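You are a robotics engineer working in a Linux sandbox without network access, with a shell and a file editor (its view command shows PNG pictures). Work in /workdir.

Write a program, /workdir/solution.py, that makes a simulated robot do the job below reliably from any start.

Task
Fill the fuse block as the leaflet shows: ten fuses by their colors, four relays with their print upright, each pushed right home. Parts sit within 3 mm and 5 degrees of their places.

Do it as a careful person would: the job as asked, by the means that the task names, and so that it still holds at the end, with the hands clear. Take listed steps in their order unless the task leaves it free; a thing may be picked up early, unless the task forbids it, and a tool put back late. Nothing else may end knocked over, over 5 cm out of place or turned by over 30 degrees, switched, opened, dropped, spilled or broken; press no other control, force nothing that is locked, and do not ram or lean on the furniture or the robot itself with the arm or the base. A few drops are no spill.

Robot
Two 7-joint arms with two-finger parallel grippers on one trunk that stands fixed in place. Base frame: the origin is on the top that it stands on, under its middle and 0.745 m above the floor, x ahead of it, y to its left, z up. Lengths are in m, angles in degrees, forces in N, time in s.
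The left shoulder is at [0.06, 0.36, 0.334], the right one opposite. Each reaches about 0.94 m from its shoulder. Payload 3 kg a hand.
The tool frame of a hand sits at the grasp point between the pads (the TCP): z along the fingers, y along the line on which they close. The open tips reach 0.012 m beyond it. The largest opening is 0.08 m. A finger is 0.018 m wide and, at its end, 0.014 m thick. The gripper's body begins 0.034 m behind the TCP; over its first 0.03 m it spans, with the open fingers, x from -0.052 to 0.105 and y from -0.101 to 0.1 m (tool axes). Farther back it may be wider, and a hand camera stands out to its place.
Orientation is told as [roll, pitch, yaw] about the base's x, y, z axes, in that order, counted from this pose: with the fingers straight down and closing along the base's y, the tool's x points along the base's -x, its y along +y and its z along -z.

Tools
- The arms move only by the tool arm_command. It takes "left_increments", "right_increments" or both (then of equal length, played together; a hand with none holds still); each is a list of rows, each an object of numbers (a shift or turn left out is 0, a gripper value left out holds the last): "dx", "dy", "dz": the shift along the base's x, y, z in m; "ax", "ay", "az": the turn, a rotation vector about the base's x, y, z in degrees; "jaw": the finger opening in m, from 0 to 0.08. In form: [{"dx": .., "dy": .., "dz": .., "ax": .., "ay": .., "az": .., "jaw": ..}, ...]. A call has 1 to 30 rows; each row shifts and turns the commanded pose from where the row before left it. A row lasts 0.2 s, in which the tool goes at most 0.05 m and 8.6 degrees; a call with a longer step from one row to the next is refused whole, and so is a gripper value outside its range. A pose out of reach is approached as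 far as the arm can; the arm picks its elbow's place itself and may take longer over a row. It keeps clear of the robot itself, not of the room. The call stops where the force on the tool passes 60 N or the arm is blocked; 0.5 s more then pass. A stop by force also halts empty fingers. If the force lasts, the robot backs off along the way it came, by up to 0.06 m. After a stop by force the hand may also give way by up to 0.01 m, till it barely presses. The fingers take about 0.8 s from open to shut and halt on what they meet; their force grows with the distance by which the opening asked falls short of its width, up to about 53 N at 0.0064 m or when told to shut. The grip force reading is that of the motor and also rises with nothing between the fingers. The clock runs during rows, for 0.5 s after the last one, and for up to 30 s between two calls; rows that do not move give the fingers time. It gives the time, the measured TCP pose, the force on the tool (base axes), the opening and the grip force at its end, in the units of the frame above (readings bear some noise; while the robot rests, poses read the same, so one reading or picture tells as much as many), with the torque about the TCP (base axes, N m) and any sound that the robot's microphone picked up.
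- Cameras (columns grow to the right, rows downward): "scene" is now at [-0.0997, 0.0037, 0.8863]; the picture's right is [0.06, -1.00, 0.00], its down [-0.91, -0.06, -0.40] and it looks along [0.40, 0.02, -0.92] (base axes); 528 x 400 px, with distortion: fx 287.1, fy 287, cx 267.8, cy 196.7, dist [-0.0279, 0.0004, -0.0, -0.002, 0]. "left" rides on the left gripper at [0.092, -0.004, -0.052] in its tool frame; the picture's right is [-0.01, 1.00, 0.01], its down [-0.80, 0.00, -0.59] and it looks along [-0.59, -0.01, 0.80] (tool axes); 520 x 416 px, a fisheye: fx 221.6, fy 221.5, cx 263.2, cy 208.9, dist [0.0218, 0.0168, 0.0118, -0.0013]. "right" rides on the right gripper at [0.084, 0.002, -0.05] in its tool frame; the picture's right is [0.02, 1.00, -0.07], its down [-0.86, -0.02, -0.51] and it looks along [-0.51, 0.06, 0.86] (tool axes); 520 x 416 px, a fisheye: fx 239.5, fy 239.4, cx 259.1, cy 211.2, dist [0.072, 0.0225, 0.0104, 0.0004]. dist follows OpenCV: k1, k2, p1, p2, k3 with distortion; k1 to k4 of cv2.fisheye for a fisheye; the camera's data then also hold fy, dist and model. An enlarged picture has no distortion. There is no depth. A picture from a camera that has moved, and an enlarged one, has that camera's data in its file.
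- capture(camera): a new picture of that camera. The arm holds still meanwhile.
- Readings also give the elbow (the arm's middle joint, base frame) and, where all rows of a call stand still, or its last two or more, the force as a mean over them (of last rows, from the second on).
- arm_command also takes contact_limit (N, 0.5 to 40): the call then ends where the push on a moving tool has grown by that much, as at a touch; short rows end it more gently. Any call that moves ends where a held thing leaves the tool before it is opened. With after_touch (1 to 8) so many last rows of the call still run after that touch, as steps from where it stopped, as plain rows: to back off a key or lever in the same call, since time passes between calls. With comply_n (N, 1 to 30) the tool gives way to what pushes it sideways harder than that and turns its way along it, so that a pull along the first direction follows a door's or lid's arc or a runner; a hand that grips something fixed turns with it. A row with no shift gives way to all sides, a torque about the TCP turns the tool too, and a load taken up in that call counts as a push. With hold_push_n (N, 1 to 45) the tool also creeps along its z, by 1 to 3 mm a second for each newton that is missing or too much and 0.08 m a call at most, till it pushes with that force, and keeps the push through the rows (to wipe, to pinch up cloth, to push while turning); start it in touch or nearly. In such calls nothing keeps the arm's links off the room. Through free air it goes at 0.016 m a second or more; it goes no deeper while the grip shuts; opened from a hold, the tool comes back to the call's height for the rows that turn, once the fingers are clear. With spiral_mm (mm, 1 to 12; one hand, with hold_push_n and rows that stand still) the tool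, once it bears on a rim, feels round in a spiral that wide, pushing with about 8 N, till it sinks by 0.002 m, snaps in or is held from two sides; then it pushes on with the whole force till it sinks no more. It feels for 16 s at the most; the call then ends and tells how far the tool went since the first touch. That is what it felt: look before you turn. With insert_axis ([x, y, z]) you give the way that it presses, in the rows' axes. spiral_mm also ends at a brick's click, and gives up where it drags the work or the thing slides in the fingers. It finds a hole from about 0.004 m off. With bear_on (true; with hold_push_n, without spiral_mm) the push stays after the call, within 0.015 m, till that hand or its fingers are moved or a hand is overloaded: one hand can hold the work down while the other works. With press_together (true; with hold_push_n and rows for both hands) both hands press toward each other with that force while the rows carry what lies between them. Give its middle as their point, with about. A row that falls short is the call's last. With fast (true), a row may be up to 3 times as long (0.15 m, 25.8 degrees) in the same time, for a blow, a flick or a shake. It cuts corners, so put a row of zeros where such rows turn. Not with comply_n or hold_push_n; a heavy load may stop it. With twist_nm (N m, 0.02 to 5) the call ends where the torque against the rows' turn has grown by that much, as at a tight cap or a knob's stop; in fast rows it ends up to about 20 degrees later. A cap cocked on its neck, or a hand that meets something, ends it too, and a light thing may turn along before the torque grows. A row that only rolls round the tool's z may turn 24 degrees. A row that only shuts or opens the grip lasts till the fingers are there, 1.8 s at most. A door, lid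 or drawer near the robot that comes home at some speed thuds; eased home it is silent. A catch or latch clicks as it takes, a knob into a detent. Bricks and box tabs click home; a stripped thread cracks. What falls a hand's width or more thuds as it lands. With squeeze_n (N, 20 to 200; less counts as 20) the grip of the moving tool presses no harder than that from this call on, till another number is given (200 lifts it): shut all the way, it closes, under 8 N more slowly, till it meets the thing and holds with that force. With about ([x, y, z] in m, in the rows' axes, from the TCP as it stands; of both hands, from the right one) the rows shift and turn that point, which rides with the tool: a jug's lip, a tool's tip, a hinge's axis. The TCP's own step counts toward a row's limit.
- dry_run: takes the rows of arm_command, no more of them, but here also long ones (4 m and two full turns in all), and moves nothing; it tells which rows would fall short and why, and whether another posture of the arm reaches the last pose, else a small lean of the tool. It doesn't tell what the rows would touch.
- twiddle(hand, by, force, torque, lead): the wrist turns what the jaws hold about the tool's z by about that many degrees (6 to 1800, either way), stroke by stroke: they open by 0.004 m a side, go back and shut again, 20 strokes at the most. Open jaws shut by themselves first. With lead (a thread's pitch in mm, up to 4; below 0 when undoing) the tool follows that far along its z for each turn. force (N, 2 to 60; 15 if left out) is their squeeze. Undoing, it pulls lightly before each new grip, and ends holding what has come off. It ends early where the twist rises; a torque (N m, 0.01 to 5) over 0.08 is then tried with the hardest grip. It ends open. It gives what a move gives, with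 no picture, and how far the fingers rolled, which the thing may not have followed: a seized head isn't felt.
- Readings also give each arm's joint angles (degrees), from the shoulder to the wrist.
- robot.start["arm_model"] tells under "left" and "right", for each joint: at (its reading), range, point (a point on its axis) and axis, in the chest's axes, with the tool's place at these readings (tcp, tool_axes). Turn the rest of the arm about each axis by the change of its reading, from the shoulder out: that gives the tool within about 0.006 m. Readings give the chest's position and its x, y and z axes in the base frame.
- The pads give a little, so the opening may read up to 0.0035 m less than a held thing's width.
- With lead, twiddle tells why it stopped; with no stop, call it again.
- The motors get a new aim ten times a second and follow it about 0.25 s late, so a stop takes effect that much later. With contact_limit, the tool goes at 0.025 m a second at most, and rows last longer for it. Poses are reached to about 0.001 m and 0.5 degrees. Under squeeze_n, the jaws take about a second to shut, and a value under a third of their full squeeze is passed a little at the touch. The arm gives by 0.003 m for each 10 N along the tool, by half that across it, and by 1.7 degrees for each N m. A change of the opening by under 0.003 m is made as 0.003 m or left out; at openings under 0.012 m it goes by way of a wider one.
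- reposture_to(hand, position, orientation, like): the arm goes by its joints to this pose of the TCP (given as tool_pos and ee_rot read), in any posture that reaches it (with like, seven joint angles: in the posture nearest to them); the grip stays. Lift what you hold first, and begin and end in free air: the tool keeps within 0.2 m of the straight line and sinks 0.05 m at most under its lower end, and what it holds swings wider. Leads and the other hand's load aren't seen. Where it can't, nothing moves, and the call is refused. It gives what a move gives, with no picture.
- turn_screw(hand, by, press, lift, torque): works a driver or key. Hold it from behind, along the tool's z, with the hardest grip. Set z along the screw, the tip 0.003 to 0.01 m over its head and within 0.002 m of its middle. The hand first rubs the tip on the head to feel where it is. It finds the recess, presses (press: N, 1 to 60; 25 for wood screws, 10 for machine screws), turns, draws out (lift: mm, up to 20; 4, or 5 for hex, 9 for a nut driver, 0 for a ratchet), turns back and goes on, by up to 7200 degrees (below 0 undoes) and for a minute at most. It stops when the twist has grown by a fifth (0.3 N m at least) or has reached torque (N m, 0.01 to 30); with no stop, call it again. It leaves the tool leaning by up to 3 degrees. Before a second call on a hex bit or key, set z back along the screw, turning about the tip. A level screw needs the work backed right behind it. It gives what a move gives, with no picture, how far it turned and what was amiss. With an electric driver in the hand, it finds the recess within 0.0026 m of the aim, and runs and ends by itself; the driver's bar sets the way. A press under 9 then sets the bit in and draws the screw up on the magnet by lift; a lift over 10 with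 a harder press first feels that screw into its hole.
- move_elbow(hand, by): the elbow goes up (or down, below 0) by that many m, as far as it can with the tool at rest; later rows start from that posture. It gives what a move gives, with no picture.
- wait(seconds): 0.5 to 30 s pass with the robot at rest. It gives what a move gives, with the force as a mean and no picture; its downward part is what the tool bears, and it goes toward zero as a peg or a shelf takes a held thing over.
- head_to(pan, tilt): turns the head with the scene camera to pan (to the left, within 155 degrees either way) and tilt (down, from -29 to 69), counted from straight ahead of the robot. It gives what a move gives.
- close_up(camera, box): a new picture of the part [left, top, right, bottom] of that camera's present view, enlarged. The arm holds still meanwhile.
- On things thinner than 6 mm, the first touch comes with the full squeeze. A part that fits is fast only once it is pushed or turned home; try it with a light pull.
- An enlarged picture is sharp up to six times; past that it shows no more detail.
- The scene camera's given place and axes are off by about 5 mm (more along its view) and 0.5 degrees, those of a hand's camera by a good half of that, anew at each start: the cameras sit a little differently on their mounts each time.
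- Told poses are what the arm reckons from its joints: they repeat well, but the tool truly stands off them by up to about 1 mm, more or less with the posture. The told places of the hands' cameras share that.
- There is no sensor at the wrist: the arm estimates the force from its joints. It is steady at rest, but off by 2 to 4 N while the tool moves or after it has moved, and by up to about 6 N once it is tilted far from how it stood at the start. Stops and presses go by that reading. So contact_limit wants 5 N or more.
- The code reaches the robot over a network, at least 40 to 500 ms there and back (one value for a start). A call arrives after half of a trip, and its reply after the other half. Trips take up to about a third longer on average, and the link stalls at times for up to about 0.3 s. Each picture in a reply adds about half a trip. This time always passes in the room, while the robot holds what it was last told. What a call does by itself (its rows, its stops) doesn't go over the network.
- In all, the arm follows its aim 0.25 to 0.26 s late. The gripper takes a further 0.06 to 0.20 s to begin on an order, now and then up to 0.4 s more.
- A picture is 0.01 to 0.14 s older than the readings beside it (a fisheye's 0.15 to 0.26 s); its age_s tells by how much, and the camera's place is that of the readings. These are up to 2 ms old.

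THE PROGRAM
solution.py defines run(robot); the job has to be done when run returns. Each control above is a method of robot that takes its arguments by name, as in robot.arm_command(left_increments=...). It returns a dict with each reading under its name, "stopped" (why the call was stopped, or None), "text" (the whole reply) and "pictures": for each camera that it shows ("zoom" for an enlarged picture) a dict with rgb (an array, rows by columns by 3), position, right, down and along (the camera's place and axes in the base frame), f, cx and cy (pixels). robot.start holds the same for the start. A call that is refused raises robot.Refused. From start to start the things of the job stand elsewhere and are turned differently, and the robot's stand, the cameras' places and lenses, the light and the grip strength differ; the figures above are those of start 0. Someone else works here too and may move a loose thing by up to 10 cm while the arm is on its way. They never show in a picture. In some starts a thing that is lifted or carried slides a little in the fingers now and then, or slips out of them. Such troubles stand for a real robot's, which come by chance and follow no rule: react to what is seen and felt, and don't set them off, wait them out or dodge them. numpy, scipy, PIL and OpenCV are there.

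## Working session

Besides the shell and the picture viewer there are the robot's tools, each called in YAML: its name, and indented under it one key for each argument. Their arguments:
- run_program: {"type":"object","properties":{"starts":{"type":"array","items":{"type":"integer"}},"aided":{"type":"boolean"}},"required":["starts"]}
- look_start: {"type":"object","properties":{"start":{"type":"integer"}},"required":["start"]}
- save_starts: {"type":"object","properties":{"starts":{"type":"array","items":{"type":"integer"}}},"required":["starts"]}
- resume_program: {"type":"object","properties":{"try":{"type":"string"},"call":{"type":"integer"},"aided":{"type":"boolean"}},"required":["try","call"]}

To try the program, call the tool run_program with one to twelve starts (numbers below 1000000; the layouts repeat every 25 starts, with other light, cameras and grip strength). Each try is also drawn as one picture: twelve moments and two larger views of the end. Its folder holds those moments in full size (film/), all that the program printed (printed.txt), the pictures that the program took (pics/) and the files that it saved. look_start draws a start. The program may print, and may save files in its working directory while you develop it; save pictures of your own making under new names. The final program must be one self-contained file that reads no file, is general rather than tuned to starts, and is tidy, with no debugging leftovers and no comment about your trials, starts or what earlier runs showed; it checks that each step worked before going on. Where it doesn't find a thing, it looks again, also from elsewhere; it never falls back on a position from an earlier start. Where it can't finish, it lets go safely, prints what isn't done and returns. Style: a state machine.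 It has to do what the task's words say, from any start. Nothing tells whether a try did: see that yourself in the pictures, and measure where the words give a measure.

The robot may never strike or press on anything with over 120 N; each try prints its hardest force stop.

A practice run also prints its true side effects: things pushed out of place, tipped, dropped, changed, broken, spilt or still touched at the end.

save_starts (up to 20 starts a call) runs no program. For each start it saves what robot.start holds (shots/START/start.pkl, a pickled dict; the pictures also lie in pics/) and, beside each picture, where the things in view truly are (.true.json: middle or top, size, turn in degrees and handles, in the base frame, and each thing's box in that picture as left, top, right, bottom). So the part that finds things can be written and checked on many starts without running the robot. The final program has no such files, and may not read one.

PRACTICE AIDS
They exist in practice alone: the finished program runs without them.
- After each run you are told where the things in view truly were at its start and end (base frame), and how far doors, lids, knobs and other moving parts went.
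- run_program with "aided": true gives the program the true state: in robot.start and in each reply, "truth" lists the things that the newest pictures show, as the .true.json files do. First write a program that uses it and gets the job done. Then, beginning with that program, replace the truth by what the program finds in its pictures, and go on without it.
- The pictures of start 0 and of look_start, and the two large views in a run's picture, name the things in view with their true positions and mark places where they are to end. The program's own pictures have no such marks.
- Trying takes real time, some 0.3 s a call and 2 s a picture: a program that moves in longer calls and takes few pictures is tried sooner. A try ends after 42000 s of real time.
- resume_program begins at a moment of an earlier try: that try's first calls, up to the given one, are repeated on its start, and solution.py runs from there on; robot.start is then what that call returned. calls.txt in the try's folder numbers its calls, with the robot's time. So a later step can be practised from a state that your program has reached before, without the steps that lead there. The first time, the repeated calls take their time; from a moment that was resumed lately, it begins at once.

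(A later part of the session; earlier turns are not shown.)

```bash
cd /workdir/dev/src; cat e_block.py f_parts.py
```

```text
# ---------------------------------------------------------------- the block and the leaflet

# The block's frame: origin on its top amid the fuse row, x to the right along that row, y toward the relays.
BLOCK_HEIGHT = 0.0403
BLOCK_MIDDLE, BLOCK_HALF = np.array([0, 0.026, -0.02]), np.array([0.121, 0.066, 0.02])
SEATS = {"relay": np.array([[(i - 1.5) * 0.056, 0.0579, 0] for i in range(4)]),
         "fuse": np.array([[(i - 4.5) * 0.022, 0, 0] for i in range(10)])}
# The outlines printed round the slots: x, y, width, length.
SLOTS = np.array([[x, y + dy * MM, 3.3 * MM, 10.2 * MM] for x, y, _ in SEATS["fuse"] for dy in (-8.2, 8.2)]
                 + [[x + dx * MM, y + dy * MM, w * MM, h * MM] for x, y, _ in SEATS["relay"] for dx, dy, w, h in
                    ((-8.4, 0, 3.1, 8.3), (8.4, 0, 3.1, 8.3), (0, 8.6, 8.3, 3.1), (0, -6.4, 3.1, 8.3))])
SLOT_MIDDLES = np.c_[SLOTS[:, :2], np.zeros(len(SLOTS))]
SHEET_SIZE, SHEET_LEAN = np.array([0.42, 0.306]), 60.0
PLAN_PANEL = (0.62, 0.66, 1.02, 1.0)


@dataclass
class Block:
    pose: Pose
    scale: float = 1.0

    @property
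    def table(self):
        return self.pose.p[2] - BLOCK_HEIGHT * self.scale

    @property
    def boxes(self):
        """The body, the four lugs and the three cable stubs."""
        pieces = [(BLOCK_MIDDLE, BLOCK_HALF + [2 * MM, 2 * MM, 0])]
        pieces += [(BLOCK_MIDDLE + [x, y, -0.016], [0.013, 0.012, 0.004]) for x, y in grid((-0.098, 0.098), (-0.076, 0.076))]
        pieces += [(BLOCK_MIDDLE + [x, 0.072, -0.005], [0.01, 0.008, 0.015]) for x in (-0.049, 0, 0.049)]
        return [Box(Pose(self.at(middle), self.pose.R), np.array(half) * self.scale) for middle, half in pieces]

    def at(self, points):
        return self.pose(np.asarray(points) * self.scale)


def plane(pose, xs, ys):
    """Points of a plane as an image: xs along its rows, ys down its columns."""
    return pose.p + np.asarray(xs)[None, :, None] * pose.R[:, 0] + np.asarray(ys)[:, None, None] * pose.R[:, 1]


def span(half, step):
    count = int(round(half / step))
    return np.arange(-count, count + 1) * step


def blur(image, sigma):
    return cv2.GaussianBlur(np.asarray(image, np.float32), (0, 0), sigma)


def best_match(image, template):
    """How well a template fits at best, and there its shift (column, row) from the middle of the image."""
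    scores = cv2.matchTemplate(np.asarray(image, np.float32), np.asarray(template, np.float32), cv2.TM_CCOEFF_NORMED)
    _, score, _, (col, row) = cv2.minMaxLoc(scores[1:-1, 1:-1])
    near = scores[row:row + 3, col:col + 3]
    fine = [np.clip((a - c) / min(2 * (a - 2 * b + c), -1e-9), -1, 1) for a, b, c in (near[1], near[:, 1])]
    return score, np.array([col, row]) + 1 + fine - (np.array(scores.shape[::-1]) - 1) / 2


def outlines(xs, ys, slots, width):
    off = [np.maximum(abs(xs[None] - x) - w / 2, abs(ys[:, None] - y) - h / 2) for x, y, w, h in slots]
    return np.exp(-(np.min(off, 0) / width) ** 2)


def spot_block(picture):
    """A rough place of the block in a wide picture: a colourless, dark slab with rows of light print."""
    step = 3 * MM
    xs, ys = span(0.135, step), span(0.08, step) + BLOCK_MIDDLE[1]
    inside = (abs(xs[None]) < BLOCK_HALF[0]) & (abs(ys[:, None] - BLOCK_MIDDLE[1]) < BLOCK_HALF[1])
    ratings = (abs(xs[None]) < 0.108) & (abs(ys[:, None] + 0.025) < 0.007)
    marks = ratings + 0.7 * outlines(xs, ys, SLOTS, 2 * MM)
    template = blur(np.dstack([marks, 0.4 * inside, 0.3 * (inside - 0.6 * marks)]), 1)
    gray = picture.rgb.mean(-1).astype(np.float32)
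    ground = cv2.morphologyEx(gray, cv2.MORPH_OPEN, np.ones((7, 7)))
    tint = np.log(blur(picture.rgb, 1) + 10)
    tint = tint[..., 0] - tint[..., 2]
    cues = np.dstack([np.clip(2 * np.log((gray + 20) / (ground + 20)), 0, 1) * (abs(tint) < 0.35),
                      np.clip(0.5 - tint, 0, 0.4), np.clip(0.5 * (1 - ground / 150), 0, 0.3)])
    found = []
    for yaw, scale in grid(np.arange(-135, -44, 3), (0.93, 0.98, 1.03)):
        guess = Block(Pose([0.33, picture.pose.p[1], 0.035], turn(UP, yaw)), scale)
        image = sample(cues, picture.pixels(guess.at(plane(Pose(), span(0.4, step), span(0.25, step)))))
        score, shift = best_match(image, template)
        found.append((score, Block(Pose(guess.at([*(shift * step - BLOCK_MIDDLE[:2]), 0]), guess.pose.R), scale)))
    return max(found, key=lambda item: item[0])[1]


def match_slots(picture, block, reach=0.018):
    """Find the slots' outlines within reach of where block puts them. Returns the block as seen, slots, pixels."""
    step = 0.8 * MM
    template = outlines(span(0.11, step), span(0.042, step) + 0.028, SLOTS, 1.2 * MM)
    found = []
    for yaw, scale in grid(span(4, 1), block.scale + span(0.1, 0.0125)):
        guess = Block(block.pose @ Pose(R=turn(UP, yaw)), scale)
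        points = guess.at(plane(Pose(), span(0.11 + reach, step), span(0.042 + reach, step) + 0.028))
        image = picture.sample(points).mean(-1)
        image = np.clip(np.log((blur(image, 0.8) + 10) / (cv2.erode(image, np.ones((9, 9))) + 10)), 0, 0.6)
        score, shift = best_match(image, template)
        found.append((score, Block(Pose(guess.at([*shift * step, 0]), guess.pose.R), scale)))
    block = max(found, key=lambda item: item[0])[1]
    step, slots, pixels = 0.2 * MM, [], []
    near, wide = span(7 * MM, step), span(9.4 * MM, step)
    for index, (x, y, w, h) in enumerate(SLOTS):
        points = block.at(plane(Pose(), x + wide, y + wide))
        if picture.shows(points).all():
            rim = outlines(near, near, [(0, 0, w, h)], 0.7 * MM)
            shining = np.maximum(rim, (abs(near[None]) < w / 2) & (abs(near[:, None]) < h / 2))
            image = picture.sample(points).mean(-1)
            score, shift = max(best_match(image, rim), best_match(image, shining), key=lambda item: item[0])
            if score > 0.6 and abs(shift).max() < 10:
                slots.append(index)
                pixels.append(picture.pixels(block.at([x + shift[0] * step, y + shift[1] * step, 0])))
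    return block, np.array(slots, int), np.array(pixels)


def white_of_print(picture, block):
    """The camera's colour cast, from the ratings that are printed in white on the block."""
    strip = picture.sample(block.at(plane(Pose(), span(0.108, 0.5 * MM), span(0.008, 0.5 * MM) - 0.025))).reshape(-1, 3)
    colour = strip[strip.max(1) <= max(245, np.median(strip.max(1)))].mean(0)
    return colour / colour.mean()


def calibrate(sightings, block, mounts):
    """Fit the block and both cameras' errors to sightings (picture, slots, pixels). Returns the block and the misfit."""
    def apply(x):
        for mount, error in zip(mounts, x[5:].reshape(-1, 6)):
            mount.error = Pose(error[:3] * MM, turn(error[3:], 1))
        return Block(block.pose @ Pose(x[:3] * MM, turn(UP, x[3])), block.scale + x[4] / 100)

    def misfit(x):
        guess, out = apply(x), []
        for picture, slots, pixels in sightings:
            points = guess.at(SLOT_MIDDLES[slots])
            out.append(((picture.pixels(points) - pixels) / picture.f * 0.25 / MM).ravel())
        return np.concatenate(out + [(x[5:].reshape(-1, 6) / [3, 3, 4, 0.3, 0.3, 0.3]).ravel()])

    fit = least_squares(misfit, np.zeros(5 + 6 * len(mounts)), loss="soft_l1", f_scale=0.6)
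    return apply(fit.x), np.median(abs(fit.fun)) * MM


@dataclass
class Sheet:
    """A leaflet. Its frame: origin amid the lower edge, x to the right, y up the sheet."""
    pose: Pose
    size: np.ndarray
    score: float

    @property
    def box(self):
        half = np.array([self.size[0] / 2 + 0.008, self.size[1] / 2 + 0.008, 0.06])
        return Box(self.pose @ Pose([0, self.size[1] / 2, 0.004 - half[2]]), half)

    def part(self, left, top, right, bottom, step=None):
        """Points over a part of the sheet, given in shares of its width and height; without step, its corners."""
        x0, x1 = (np.array([left, right]) - 0.5) * self.size[0]
        y0, y1 = (1 - np.array([top, bottom])) * self.size[1]
        if step is None:
            return plane(self.pose, [x0, x1], [y0, y1]).reshape(-1, 3)
        return plane(self.pose, np.arange(x0, x1, step), np.arange(y0, y1, -step))


def spot_sheets(pictures, table):
    """The leaflets: light rectangles that stand on the table and lean back."""
    step, found = 4 * MM, []
    xs, ys = span(0.95, step), np.arange(-4, 92) * step
    grays = [np.log(blur(p.rgb.min(-1), 0.7) + 20) for p in pictures]
    for yaw, x in grid(np.arange(-116, -63, 2), np.arange(0.2, 0.9, 0.006)):
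        frame = Pose([x, 0, table], turn(UP, yaw) @ turn(EX, SHEET_LEAN))
        foot = plane(frame, xs, [0])[0]
        cols = np.flatnonzero(abs(foot[:, 0] - 0.53) < 0.15)
        cols = cols[(cols > 64) & (cols < len(xs) - 65)]
        if not len(cols):
            continue
        first = cols[0] - 64
        points = plane(frame, xs[first:cols[-1] + 65:4], ys[::4])
        shape = (4 * points.shape[1] - 3, 4 * points.shape[0] - 3)
        places = np.stack(np.meshgrid(np.arange(shape[0]) / 4, np.arange(shape[1]) / 4), -1)
        across = up = 0
        for picture, gray in zip(pictures, grays):
            weight = np.exp(-((foot[first:first + shape[0], 1] - picture.pose.p[1]) / 0.3) ** 2)
            weight /= sum(np.exp(-((foot[first:first + shape[0], 1] - p.pose.p[1]) / 0.3) ** 2) for p in pictures)
            image = sample(gray, sample(picture.pixels(points), places))
            across = across + weight * np.tanh((np.roll(image, -1, 1) - np.roll(image, 1, 1)) / 0.2)
            up = up + weight * np.tanh((np.roll(image, -1, 0) - np.roll(image, 1, 0)) / 0.2)
        across, up, at = np.cumsum(across, 0), np.cumsum(up, 1), cols - first
        for w in range(46, 60):
            h = 4 + int(round(2 * w * SHEET_SIZE[1] / SHEET_SIZE[0]))
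            sides = np.array([(across[h, at - w] - across[4, at - w]) / (h - 4),
                              (across[4, at + w] - across[h, at + w]) / (h - 4),
                              (up[4, at + w] - up[4, at - w]) / (2 * w), (up[h, at - w] - up[h, at + w]) / (2 * w)])
            score = sides.mean(0)
            best = score.argmax()
            found.append(Sheet(Pose(foot[cols[best]], frame.R), SHEET_SIZE * 2 * w * step / SHEET_SIZE[0], score[best]))
    sheets = []
    for sheet in sorted(found, key=lambda s: -s.score):
        if sheet.score > 0.65 and all(np.linalg.norm(sheet.pose.p - s.pose.p) > 0.38 for s in sheets):
            sheets.append(sheet)
    return sheets


# ---------------------------------------------------------------- the parts

def levelled(pose):
    """The pose with its most upright axis set plumb."""
    axis = pose.R[:, abs(pose.R[2]).argmax()]
    return Pose(pose.p, Rotation.align_vectors(UP, axis * np.sign(axis[2]))[0].as_matrix() @ pose.R)


class Shape:
    """A kind of part. Its frame: origin amid the body, z away from the pins, axes as the block's when seated."""

    def __init__(self, name, half, bevel, pins, pin_length, scale):
        self.name, self.bevel = name, bevel * MM
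        self.half = np.array(half) * MM * scale
        self.pin_length = pin_length * MM * scale
        self.pin_half = abs(np.array(pins)).max((0, 1)) * MM * scale + 0.4 * MM
        lines = []
        for axis, signs in itertools.product(range(3), grid((-1, 1), (-1, 1))):
            lines.append([np.insert(signs, axis, end) * (self.half - self.bevel) for end in (-1, 1)])
        root, tip = -self.half[2], -self.half[2] - self.pin_length
        for a, b in np.array(pins) * MM * scale:
            lines += [[[*end, root], [*end, tip + 1.5 * MM]] for end in (a, b)]
            lines.append([[*(a + share * (b - a)), tip + self.bevel] for share in (0.2, 0.8)])
        marks = []
        for index, (a, b) in enumerate(np.array(lines)):
            count = max(2, round(np.linalg.norm(b - a) / (3.5 * MM)))
            marks += [(a + (b - a) * (i + 0.7) / (count + 0.4), unit(b - a), index) for i in range(count)]
        self.points, self.along, self.line = (np.array(column) for column in zip(*marks))
        self.on_body = self.line < 12
        # The turns that leave the body looking about the same, grouped by the side on which they leave the pins.
        turns = [R for R in Rotation.create_group("O").as_matrix().round() + 0.0 if abs(abs(R) @ self.half - self.half).max() < 2 * MM]
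        self.lookalikes = [[R for R in turns if (R[:, 2] == side).all()] for side in np.unique([R[:, 2] for R in turns], axis=0)]

    def boxes(self, pose):
        """The room that the body and the pins take up."""
        pins = Box(pose.backed(self.half[2] + self.pin_length / 2), np.r_[self.pin_half, self.pin_length / 2])
        return [Box(pose, self.half), pins]

    def lowest(self, pose):
        return min(box.corners()[:, 2].min() for box in self.boxes(pose))

    def weights(self, pose, eye, screens):
        """How much each point of the edges counts from eye: nothing if hidden, less inside the silhouette."""
        seen = ~Box(pose, self.half - 1.2 * self.bevel).hides(pose(self.points), eye)
        for box in screens:
            seen &= ~box.hides(pose(self.points), eye)
        facing = (abs(self.points) > self.half - 1.1 * self.bevel) & ((pose.inverse()(eye) - self.points) * self.points > 0)
        return seen * np.where(self.on_body, np.array([0, 1, 0.4, 0.4])[facing.sum(1)], 0.6)


def fuse_shape(scale):
    return Shape("fuse", (4.45, 14.6, 10.8), 0.4, [[(0, y - 4), (0, y + 4)] for y in (-8.2, 8.2)], 12.7, scale)


def relay_shape(scale):
    pins = [[(x, y - 3.15), (x, y + 3.15)] for x, y in ((-8.4, 0), (8.4, 0), (0, -6.4))] + [[(-3.15, 8.6), (3.15, 8.6)]]
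    return Shape("relay", (14, 14, 12.75), 0.2, pins, 11.5, scale)


def edge_field(image):
    """Edges as vectors of twice their normal's angle, of length about 1 on any clear edge."""
    logs = np.log(blur(image, 0.8) + 12)
    light = logs.mean(-1, keepdims=True)
    logs = light + 2 * blur(logs - light, 0.7)
    gx, gy = (cv2.Sobel(logs, cv2.CV_32F, dx, 1 - dx, scale=1 / 8) for dx in (1, 0))
    xx, yy, xy = (np.einsum("ijc,ijc->ij", a, b) for a, b in ((gx, gx), (gy, gy), (gx, gy)))
    power = xx + yy
    floor = 6 * np.percentile(power[::3, ::3], 40) + 0.012 ** 2
    return np.dstack([xx - yy, 2 * xy]) / (cv2.dilate(power, np.ones((3, 3))) + floor)[..., None]


class Fitter:
    """Fits a part's edges to those in pictures of a place."""
    BLURS = (1.6 * MM, 0.8 * MM, 0.35 * MM)

    def __init__(self, pictures, centre, reach=0.045, screens=()):
        self.screens, self.views = screens, []
        self.random = np.random.default_rng(0)
        for picture in pictures:
            if not picture.shows(centre, 12):
                continue
            pose = picture.pose
            uv = picture.pixels(centre + reach * np.vstack([pose.R.T, -pose.R.T]))
            low = np.maximum(uv.min(0), 0).astype(int)
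            high = uv.max(0).astype(int)
            edges = edge_field(picture.rgb[low[1]:high[1], low[0]:high[0]])
            sigmas = np.array(self.BLURS) * np.ptp(uv, axis=0).mean() / (2 * reach)
            self.views.append((picture, pose, low, [blur(edges, s) * np.hypot(1, s / 1.4) for s in sigmas]))

    def support(self, shape, p, R, level):
        """For poses (p, R): how well each point of the edges lies on an edge, by view, pose and point."""
        points = shape.points @ R.transpose(0, 2, 1) + p[:, None]
        ahead = points + MM * shape.along @ R.transpose(0, 2, 1)
        out = []
        for picture, pose, low, fields in self.views:
            uv = picture.pixels(points, pose)
            dx, dy = np.moveaxis(picture.pixels(ahead, pose) - uv, -1, 0)
            edge = sample(fields[level], uv - low)
            out.append((edge[..., 0] * (dy * dy - dx * dx) - edge[..., 1] * 2 * dx * dy) / (dx * dx + dy * dy + 1e-9))
        return np.clip(out, -0.2, 1.2)

    def weights(self, shape, pose):
        points, out = pose(shape.points), []
        for picture, eye, _, _ in self.views:
            length = np.linalg.norm(np.cross(unit(points - eye.p), shape.along @ pose.R.T), axis=1)
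            out.append(shape.weights(pose, eye.p, self.screens) * length * picture.shows(points))
        return np.array(out)

    def score(self, shape, pose, level=2, which=1):
        weights = self.weights(shape, pose) * which
        return (self.support(shape, pose.p[None], pose.R[None], level)[:, 0] * weights).sum() / (weights.sum() + 1)

    def fit(self, shape, pose, spread, axes=np.eye(3), levels=(0, 0, 0, 1, 1, 2, 2), count=120, which=1):
        """Search round pose by spread (three shifts in mm, three turns in degrees, along axes) for the best fit."""
        mean, scatter = np.zeros(6), np.diag(np.array(spread, float))
        best = pose
        for level in levels:
            tries = mean + self.random.normal(size=(count, len(scatter))) @ scatter
            tries[0] = mean
            p, R = pose.p + tries[:, :3] * MM @ axes.T, turn(tries[:, 3:] @ axes.T, 1) @ pose.R
            scores = np.einsum("vnk,vk->n", self.support(shape, p, R, level), self.weights(shape, best) * which)
            elite = tries[np.argsort(-scores)[:count // 8]]
            scatter = (elite - (mean + elite.mean(0)) / 2) * 1.1 / np.sqrt(len(elite))
            mean = np.average(elite, 0, np.arange(len(elite), 0, -1))
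            best = Pose(pose.p + axes @ mean[:3] * MM, turn(axes @ mean[3:], 1) @ pose.R)
        return best

    def settle(self, shape, pose, table):
        """Fit a part that rests about at pose: level unless it clearly leans, its pins on the side where they show."""
        def merit(fit):
            sunk = table - fit(shape.points)[:, 2].min()
            return (self.score(shape, fit) - 0.2) * self.weights(shape, fit).sum() * (1 if sunk < 5 * MM else 0.5)

        def best_way(body, spread):
            ways = [max((body @ Pose(R=R) for R in turns), key=merit) for turns in shape.lookalikes]
            fit = max((self.fit(shape, way, spread, levels=(1, 1, 2, 2), count=64) for way in ways), key=merit)
            # Only the pins may decide their side, so the last choice is among turns of one and the same body.
            return max((fit @ Pose(R=R) for turns in shape.lookalikes for R in turns), key=merit)

        level = self.fit(shape, levelled(pose), (1.2, 1.2, 1.5, 0, 0, 4), count=80, which=shape.on_body)
        level = best_way(level, (0.7, 0.7, 0.7, 0, 0, 1))
        afloat = level(shape.points)[:, 2].min() - table
        if abs(afloat) < 12 * MM:
            lying = self.fit(shape, level.shifted(-afloat * UP), (1.5, 1.5, 0.3, 0, 0, 2), count=80, which=shape.on_body)
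            level = max(level, best_way(lying, (0.7, 0.7, 0.7, 0, 0, 1)), key=merit)
        tips = [pose] + [Pose(level.p + 2 * MM * UP, turn(axis, 14) @ level.R) for axis in np.vstack([level.R.T, -level.R.T])
                         if abs(axis[2]) < 0.5]
        leaning = max((self.fit(shape, tip, (1.2, 1.2, 1.5, 7, 7, 3), which=shape.on_body) for tip in tips),
                      key=lambda fit: self.score(shape, fit, which=shape.on_body))
        if leaning.gap(levelled(leaning))[1] > 4:
            leaning = self.fit(shape, best_way(leaning, (0.7, 0.7, 0.7, 2, 2, 1)), (0.4, 0.4, 0.5, 2, 2, 1), levels=(1, 2, 2, 2))
            if leaning.gap(levelled(leaning))[1] > 4 and merit(leaning) > 1.15 * merit(level):
                return leaning
        return level

    def colour(self, shape, pose):
        """The colour of the part's upper face, mainly from the views without glare."""
        axis = abs(pose.R[2]).argmax()
        face = np.insert(grid(*[np.linspace(-0.8, 0.8, 7)] * 2), axis, np.sign(pose.R[2, axis]), 1) * shape.half
        colours, weights = [], []
        for picture, *_ in self.views:
            rgb = np.median(picture.sample(pose(face)[None])[0], 0)
            colours.append(chroma(rgb / picture.mount.white))
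            weights.append(0.05 if rgb.max() > 252 else 1.0)
        return np.average(colours, 0, weights)


def find_tops(pictures, low, high, height, halves):
    """Level rectangles at a height, between the corners low and high: (score, x, y, yaw) for each likely one."""
    step = 1.25 * MM
    rim = int(np.hypot(*halves) / step) + 2
    xs, ys = np.arange(low[0] - rim * step, high[0] + rim * step, step), np.arange(low[1] - rim * step, high[1] + rim * step, step)
    total, views = np.zeros((len(ys), len(xs), 2), np.float32), np.zeros((len(ys), len(xs), 1), np.float32)
    points = plane(Pose([0, 0, height]), xs, ys)
    for picture in pictures:
        rows, cols = np.nonzero(picture.shows(points[::8, ::8]))
        if len(rows) > 9:
            part = np.s_[max(8 * rows.min() - 8, 0):8 * rows.max() + 8, max(8 * cols.min() - 8, 0):8 * cols.max() + 8]
            seen = picture.shows(points[part], 4)[..., None]
            total[part] += edge_field(sample(blur(picture.rgb, 0.6), picture.pixels(points[part]))) * seen
            views[part] += seen
    edges = total / (views + 0.3)
    size = np.array(views.shape[:2]) - 2 * rim
    yaws = np.linspace(0, 180, int(2 * max(halves) / step) + 2, endpoint=False)
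    scores = np.empty((len(yaws), *size), np.float32)
    for index, yaw in enumerate(yaws):
        across = edges @ turn(UP, 2 * yaw)[:2, 0].astype(np.float32)
        sides = np.zeros((4, *size), np.float32)
        for side, (axis, sign) in zip(sides, itertools.product((0, 1), (-1, 1))):
            for share in np.linspace(-0.75, 0.75, 6):
                col, row = np.rint(turn(UP, yaw)[:2, :2] @ (np.roll([sign, share], axis) * halves) / step).astype(int) + rim
                side += across[row:row + size[0], col:col + size[1]]
            side *= (1 - 2 * axis) / 6
        scores[index] = (sides.mean(0) + sides.min(0)) / 2
    best = scores.max(0)
    rows, cols = np.nonzero((best >= cv2.dilate(best, np.ones((9, 9)))) & (best > 0.25))
    return [(best[r, c], xs[c + rim], ys[r + rim], yaws[scores[:, r, c].argmax()]) for r, c in zip(rows, cols)]


def upright_print(pictures, shape, pose):
    """The relay's pose turned so that its print stands upright along y, or None if the print can't be read."""
    lines = []
    for words in ("12V", "30A"):
        ink = cv2.putText(np.zeros((160, 320), np.uint8), words, (20, 130), cv2.FONT_HERSHEY_SIMPLEX, 4, 255, 12)
        x, y, w, h = cv2.boundingRect(ink)
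        lines.append(np.pad(cv2.resize(ink[y:y + h, x:x + w], (33, 14), interpolation=cv2.INTER_AREA), 3))
    template, across = blur(np.vstack(lines), 0.8), span(0.8, 0.025) * shape.half[0]
    turns = [pose @ Pose(R=turn(UP, 90 * quarter)) for quarter in range(4)]
    scores = np.zeros(4)
    for picture, (index, guess), sign in itertools.product(pictures, enumerate(turns), (1, -1)):
        if unit(picture.pose.p - guess([0, 0, shape.half[2]])) @ guess.R[:, 2] > 0.25:
            face = picture.sample(plane(guess.backed(-shape.half[2]), across, -across)).mean(-1)
            scores[index] = max(scores[index], best_match(sign * blur(face, 0.6), template)[0])
    second, best = np.sort(scores)[-2:]
    return turns[scores.argmax()] if best > 0.52 and best > second + 0.15 else None
```

```bash
cd /workdir/dev/src; cat g_scene.py i_eyes.py
```

```text
# ---------------------------------------------------------------- colours, and what the leaflet says

@dataclass(eq=False)
class Seat:
    kind: str
    number: int
    colour: np.ndarray
    step: int = 0
    filled: bool = False
    snapped: bool = False
    home: bool = False
    tries: int = 0
    layings: int = 0
    presses: int = 0

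    def __str__(self):
        return f"{self.kind} {self.number + 1} from the left"


def chroma(rgb):
    """Colours as points in a plane: grey at the origin, the hue as the direction."""
    r, g, b = np.moveaxis(np.asarray(rgb, float), -1, 0)
    return np.stack([r - (g + b) / 2, 0.866 * (g - b)], -1) / (np.max(rgb, -1, keepdims=True) + 15)


def colour_gap(a, b):
    a, b = (v / max(np.linalg.norm(v), 0.25) for v in (a, b))
    return float(((a - b) ** 2).sum())


def on_white(image):
    """A picture of paper, scaled so that the paper is white."""
    return image * 240 / np.percentile(image.reshape(-1, 3), 80, axis=0)


def blobs(mask, least):
    """The pixels (row, column) of each patch of a mask, largest patch first."""
    labels, _ = ndimage.label(mask)
    patches = [np.argwhere(labels[part] == index + 1) + [part[0].start, part[1].start]
               for index, part in enumerate(ndimage.find_objects(labels))]
    return sorted((patch for patch in patches if len(patch) >= least), key=len, reverse=True)


def read_plan(picture, sheet):
    """The seats with their colours, from the leaflet's view from above."""
    image = blur(on_white(picture.sample(sheet.part(*PLAN_PANEL, step=0.3 * MM))), 1)
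    dark = image.max(-1) < np.percentile(image.max(-1), 12) + 38
    shapes = blobs(ndimage.binary_fill_holes(dark) & ~dark, 120)[:14]
    shapes = [s for row in (shapes[:4], shapes[4:]) for s in sorted(row, key=lambda s: s[:, 1].mean())]
    places = np.vstack(list(SEATS.values()))
    if len(shapes) == len(places):
        model, middles = places + UP, np.array([s.mean(0) for s in shapes])
        if abs(model @ np.linalg.lstsq(model, middles, rcond=None)[0] - middles).max() < 6:
            names = [(kind, number) for kind in SEATS for number in range(len(SEATS[kind]))]
            return [Seat(*name, np.median(chroma(image[tuple(shape.T)]), 0)) for name, shape in zip(names, shapes)]
    raise Trouble("the leaflet's plan can't be read")


def read_steps(picture, sheet, seats):
    """Give each seat the step whose panel has its part as the icon at the top right. Returns the seats in order."""
    image = blur(on_white(picture.sample(sheet.part(0, 0, 1.05, 1, step=0.7 * MM))), 0.7)
    colours = chroma(image)
    patches = blobs((np.linalg.norm(colours, axis=-1) > 0.2) & (image.min(-1) < 130), 25)
    icons = {}
    for step in range(1, 7):
        corner = np.array([0.12 + 0.295 * (step // 3), 0.27 + 0.31 * (step % 3)]) * image.shape[:2]
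        patch = next((p for p in patches if len(p) < 700 and np.linalg.norm((p.mean(0) - corner) / [22, 60]) < 1), None)
        if patch is None:
            raise Trouble("the leaflet's steps can't be read")
        narrow, long = np.linalg.eigvalsh(np.cov(patch.T))
        icons[step] = ("relay" if narrow > 0.5 * long else "fuse", np.median(colours[tuple(patch.T)], 0))
    for seat in seats:
        seat.step = min(icons, key=lambda step: 9 * (icons[step][0] != seat.kind) + colour_gap(icons[step][1], seat.colour))
    if len({seat.step for seat in seats}) < len(icons):
        raise Trouble("the leaflet's steps don't match its plan")
    return sorted(seats, key=lambda seat: seat.step)


# ---------------------------------------------------------------- the table

RACKS = np.array([[64, 58, 9], [48, 52, 9]]) * MM


def find_racks(pictures, low, high, block):
    """The two slabs in which fuses and relays may stand."""
    racks = []
    for half in RACKS * block.scale:
        score, x, y, yaw = max(find_tops(pictures, low, high, block.table + 2 * half[2], half[:2]), default=[0] * 4)
        if score > 0.38:
            racks.append(Box(Pose([x, y, block.table + half[2]], turn(UP, yaw)), half + MM * np.array([1, 1, 0])))
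    return racks


class TableMap:
    """The table from above: where it is bare wood, and where something stands that isn't known."""
    STEP = 2.5 * MM

    def __init__(self, pictures, low, high, table, known):
        self.table = table
        self.points = plane(Pose([0, 0, table + 0.01]), *(np.arange(a, b, self.STEP) for a, b in zip(low, high)))
        layers = np.full((len(pictures), *self.points.shape), np.inf, np.float32)
        for layer, picture in zip(layers, pictures):
            seen = picture.shows(self.points)
            layer[seen] = np.log(picture.sample(self.points)[seen] / picture.mount.white + 10)
        views = np.isfinite(layers).sum(0, keepdims=True)
        image = np.nan_to_num(np.take_along_axis(np.sort(layers, 0), views // 2, 0)[0], posinf=0)
        wood = free = ~self.taken(known) & (views[0, ..., 0] > 0)
        for _ in range(5):
            off = image - np.median(image[wood], 0)
            spread = np.cov(off[wood].T) + 0.1 ** 2 + 0.015 ** 2 * np.eye(3)
            strange = np.sqrt((off @ np.linalg.inv(spread) * off).sum(-1))
            wood = free & (strange < np.percentile(strange[free], 60))
        self.bare = ndimage.binary_opening(strange < 4.5, iterations=2)
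        outline = cv2.convexHull(blobs(self.bare, 1)[0][:, ::-1].astype(np.int32))
        top = cv2.fillConvexPoly(np.zeros(self.bare.shape, np.uint8), outline, 1)
        self.inside = ndimage.distance_transform_edt(np.pad(top, 1))[1:-1, 1:-1] * self.STEP

    def taken(self, known):
        covered = np.any([box.hides(self.points - 0.01 * UP, 50 * UP) for box in known], 0)
        return ndimage.binary_dilation(covered, iterations=6)

    def foreign(self, known):
        return ndimage.binary_opening((self.inside > 0.01) & ~self.bare & ~self.taken(known))

    def box(self, patch, margin, height):
        places = self.points[tuple(patch.T)][:, :2]
        return Box(Pose([*(places.min(0) + places.max(0)) / 2, self.table]), np.r_[np.ptp(places, axis=0) / 2 + margin, height])

    def bulky(self, known):
        """Boxes round the things that are so wide that they may well be tall."""
        solid = ndimage.binary_fill_holes(ndimage.binary_closing(self.foreign(known), iterations=2))
        cores = (ndimage.distance_transform_edt(solid) * self.STEP > 0.045) & (self.inside > 0.07)
        return [self.box(core, 0.05, 0.15) for core in blobs(cores, 1)]

    def clutter(self, known):
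        boxes = []
        for patch in blobs(self.foreign(known), 6):
            height = min(1.2 * self.STEP * min(cv2.minAreaRect(patch.astype(np.int32))[1]), 0.058)
            boxes += [self.box(strip, 4 * MM, height) for strip in np.array_split(patch, 1 + np.ptp(patch[:, 0]) // 8)]
        return boxes

    def spots(self):
        """Points well inside the table's top."""
        return self.points[::4, ::4][self.inside[::4, ::4] > 0.07]


# ---------------------------------------------------------------- looking at the table

def wall(points, yaw=0):
    """A wall right behind some points, facing the robot but for yaw."""
    R = turn(UP, yaw)
    return Box(Pose(R @ [np.max(points @ R[:, 0]) + 0.5, 0, 0.5], R), np.array([0.5, 2, 1]))


def orbit(centre, azimuth, tilt, distance):
    return centre + turn(UP, azimuth) @ turn(EY, tilt) @ UP * distance


class Eyes:
    """Takes the hand cameras round the table and keeps the scene up to date."""

    def __init__(self, rig, scene):
        self.rig, self.scene = rig, scene

    def close_up(self, hand, centre, reach):
        across = (self.rig.pose(hand) @ self.rig.mount[hand].told).R.T[:2]
        return self.rig.zoom(hand, centre + reach * np.vstack([across, -across]))

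    def fingers(self, hand, opening):
        return [Box(self.rig.pose(hand) @ box.pose, box.half) for box in hand_boxes(opening)[:6]]

    def views_of(self, centre, azimuths=(), reach=0.075, distance=0.22):
        """Close pictures from above and from two sides; the azimuths given are tried first."""
        hand = "right" if centre[1] < 0 else "left"
        self.rig.park(OTHER[hand])
        yaw = heading(centre - self.rig.chain[hand].point[0])
        screens, pictures = self.scene.screens(centre) + MAST, []
        sides = [*azimuths, *(yaw + np.array([100, -140, -60, 40, 160]))]
        for azimuth, tilt in [(0, 0)] + [(azimuth, tilt) for tilt in (33, 18) for azimuth in sides]:
            eye = orbit(centre, azimuth, tilt, distance)
            known = any(np.linalg.norm(eye - picture.pose.p) < 0.5 * distance * tilt / 33 for picture in pictures)
            if len(pictures) < 3 and not known and not any(box.hides(centre, eye) for box in screens):
                with suppress(NoWay):
                    self.rig.view(hand, eye, centre, yaw)
                    pictures.append(self.close_up(hand, centre, reach))
        return pictures

    def study(self, shape, pose):
        """Look closely at what may be a part. Returns the part, or None."""
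        pictures = self.views_of(pose.p, [heading(pose.R[:, 2])] if shape.name == "relay" else [])
        fitter = Fitter(pictures, pose.p, screens=self.scene.screens(pose.p))
        if not fitter.views:
            return None
        pose = fitter.settle(shape, pose, self.scene.block.table)
        # With its pins out of sight, only its print tells which way up a relay is.
        upright = shape.name == "relay" and (upright_print(pictures, shape, pose)
                                             or upright_print(pictures, shape, pose @ Pose(R=turn(EX, 180))))
        part = Part(shape, upright or pose, fitter.score(shape, pose), fitter.colour(shape, pose), bool(upright))
        log('STUDY', shape.name, pose.p.round(4), pose.R[:, 2].round(2), 'score %.2f hue %.0f sat %.2f' % (part.score, heading(part.colour), np.linalg.norm(part.colour)), bool(upright), len(pictures))  # DEV
        return part if part.score > 0.36 and self.scene.free(pose.p) else None

    def sweep(self, shift):
        """Overlapping pictures of the table round the block; shift varies the places from which they are taken."""
        middle, pictures = self.scene.block.pose.p[1], []
        for index, y in enumerate(middle + np.arange(-0.39, 0.66, 0.13) + 0.04 * ((shift + 1) % 3 - 1)):
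            hand, x = "right" if y < -0.05 else "left", (0.42, 0.27)[(index + shift) % 2]
            with suppress(NoWay):
                self.rig.park(OTHER[hand])
                self.rig.view(hand, np.array([x, np.clip(y, middle - 0.3, 0.5), 0.45]), np.array([max(x, 0.36), y, 0]), 0)
                for ahead in (0.17, 0.43):
                    pictures.append(self.rig.zoom(hand, np.array([ahead, y, 0]) + 0.2 * np.array([EX, -EX, EY, -EY])))
        if len(pictures) < 6:
            raise Trouble("the table can't be seen")
        return pictures

    def candidates(self, pictures, low, high, rests):
        """Likely loose parts as (shape, pose), for rests given as (kind, axes, height of the top in mm)."""
        scene, found = self.scene, []
        for kind, axes, top in rests:
            shape = scene.shapes[kind]
            half, height = abs(axes) @ shape.half, scene.block.table + top * MM * scene.block.scale
            for score, x, y, yaw in find_tops(pictures, low, high, height, half[:2] - 0.2 * MM):
                found.append((score, shape, Pose([x, y, height - half[2]], turn(UP, yaw) @ axes)))
        fits, solids = [], scene.solids()
        for _, shape, pose in sorted(found, key=lambda item: -item[0]):
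            if len(fits) < 70 and min(box.distance(pose.p) for box in solids) > 0 and not any(
                    score > 0.5 and np.linalg.norm(pose.p - other.p) < 0.01 for score, _, other in fits):
                fitter = Fitter(pictures, pose.p, screens=scene.screens(pose.p))
                if fitter.views:
                    pose = fitter.settle(shape, pose, scene.block.table)
                    fits.append((fitter.score(shape, pose), shape, pose))
        kept = []
        for score, shape, pose in sorted(fits, key=lambda fit: -precedence(*fit[:2])):
            if score > 0.33 and scene.free(pose.p) and all(np.linalg.norm(pose.p - other.p) > 0.014 for _, _, other in kept):
                kept.append((score, shape, pose))
                log('CAND', shape.name, pose.p.round(3), '%.2f' % score)  # DEV
        return kept

    def still_there(self, part, pictures):
        fitter = Fitter(pictures, part.pose.p, screens=self.scene.screens(part.pose.p))
        if not fitter.views:
            return False
        fit = fitter.fit(part.shape, part.pose, (1, 1, 0, 0, 0, 2), count=64)
        return fitter.score(part.shape, fit) > 0.36 and np.hypot(*np.divide(fit.gap(part.pose), (1.5 * MM, 5))) < 1

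    def survey(self, attempt):
        """Find the racks, the loose parts and all else on the table. Later attempts also look for parts in odd places."""
        scene, pictures = self.scene, self.sweep(attempt)
        low, high = np.array([[-0.04, -0.5], [0.64, 0.78]]) + [0, scene.block.pose.p[1]]
        scene.racks = find_racks(pictures, low, high - [0, 0.25], scene.block) or scene.racks
        table = TableMap(pictures, low, high, scene.block.table, scene.solids())
        bulky = table.bulky(scene.solids())
        scene.bulky += bulky
        self.rig.obstacles += bulky
        lying, standing, on_end = turn(EY, 90), np.eye(3), turn(EX, 90)
        rests = [("fuse", lying, 8.9), ("fuse", standing, 39.6), ("relay", lying, 28), ("relay", standing, 45),
                 ("relay", standing, 37)]
        if attempt:
            rests += [("fuse", lying, top) for top in range(15, 76, 6)] + [("relay", lying, top) for top in range(51, 88, 6)]
            rests += [("fuse", axes, top) for axes in (standing, on_end) for top in (22, 29, 47, 62, 70)]
        doubtful = [part for part in scene.parts if not self.still_there(part, pictures)]
        scene.parts = [part for part in scene.parts if part not in doubtful]
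        leads = [(part.score, part.shape, part.pose) for part in doubtful]
        leads += self.candidates(pictures, low, high - [0, 0.1 if attempt else 0.25], rests)
        for score, shape, pose in sorted(leads, key=lambda lead: (lead[0] < 0.44, -lead[2].p[1])):
            known = any(part.pose.gap(pose)[0] < 0.014 and scene.sure(part) for part in scene.matches().values())
            if not known and (score >= 0.44 or not scene.complete(surely=True)):
                scene.add(self.study(shape, pose))
        scene.clutter = table.clutter(scene.solids() + scene.loose())
        spots = table.spots() if scene.spots is None else scene.spots
        scene.spots = spots[np.min([box.distance(spots) for box in scene.clutter + TRUNK], 0) > 0.035]

    def confirm(self, hand, part):
        """From above a part, unless it is hidden: check that it still lies there, and set its place as this hand sees it."""
        shape, pose = part.shape, part.pose
        screens = self.scene.screens(pose.p) + self.fingers(hand, self.rig.opening(hand))
        fitter = Fitter([self.close_up(hand, pose.p, 0.07)], pose.p, screens=screens)
        if not fitter.views or fitter.weights(shape, pose).sum() < 15:
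            return True
        fit = fitter.fit(shape, pose, (0.8, 0.8, 0, 0, 0, 1), levels=(0, 1, 1, 2, 2))
        log('CONFIRM %.2f %.2f' % (fitter.score(shape, fit), fitter.score(shape, pose)), ((fit.p - pose.p) / MM).round(1))  # DEV
        if fit.gap(pose)[0] < (5 if fitter.score(shape, fit) > 0.45 else 2) * MM:
            part.pose = fit
        return fitter.score(shape, part.pose) > 0.25

    def grip_seen(self, hand, shape, grip, pictures):
        """The grip as pictures of the held part show it."""
        tool = self.rig.pose(hand)
        guess = tool @ grip.inverse()
        fitter = Fitter(pictures, guess.p, 0.05, self.fingers(hand, grip_width(shape, grip) - 2 * MM))
        fits = [fitter.fit(shape, guess, (shift, 0.5, shift, 0.4, tilt, 0.4), tool.R, levels, 200)
                for shift, tilt, levels in ((0.7, 1.5, (1, 1, 2, 2, 2)), (2, 6, (0, 0, 1, 1, 2, 2, 2)),
                                            (5, 15, (0, 0, 0, 0, 1, 1, 1, 2, 2, 2)))]
        best = max(fits, key=lambda fit: fitter.score(shape, fit) - 0.01 * np.hypot(*np.divide(fit.gap(guess), (MM, 3))))
        for fit in fits: log('  GRIP %.2f' % fitter.score(shape, fit), ((fit.p - guess.p) @ tool.R / MM).round(1), (rotvec(fit.R @ guess.R.T) @ tool.R).round(1), '*' * (fit is best))  # DEV
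        if fitter.score(shape, best) < 0.25:
            raise Trouble(f"the {shape.name} doesn't show between the fingers")
        return best.inverse() @ tool

    def standing_out(self, seat, pictures):
        """How far the part in a seat stands above its home, or infinity if none shows there."""
        shape, home = self.scene.shapes[seat.kind], self.scene.home(seat)
        fitter = Fitter(pictures, home.p, screens=self.scene.screens(home.p))
        if not fitter.views:
            raise Trouble(f"{seat} can't be seen")
        fits = [fitter.fit(shape, home.shifted(rise * MM * UP), (0.5, 0.5, 1.5, 0, 0, 0.5), which=shape.on_body) for rise in (0, 4, 9)]
        best = max(fits, key=lambda fit: fitter.score(shape, fit, which=shape.on_body))
        log('SEAT', seat, '%.2f' % fitter.score(shape, best, which=shape.on_body), ((best.p - home.p) / MM).round(1))  # DEV
        shows = fitter.score(shape, best, which=shape.on_body) > (0.25 if seat.snapped else 0.42)
        return best.p[2] - home.p[2] if shows else np.inf
```

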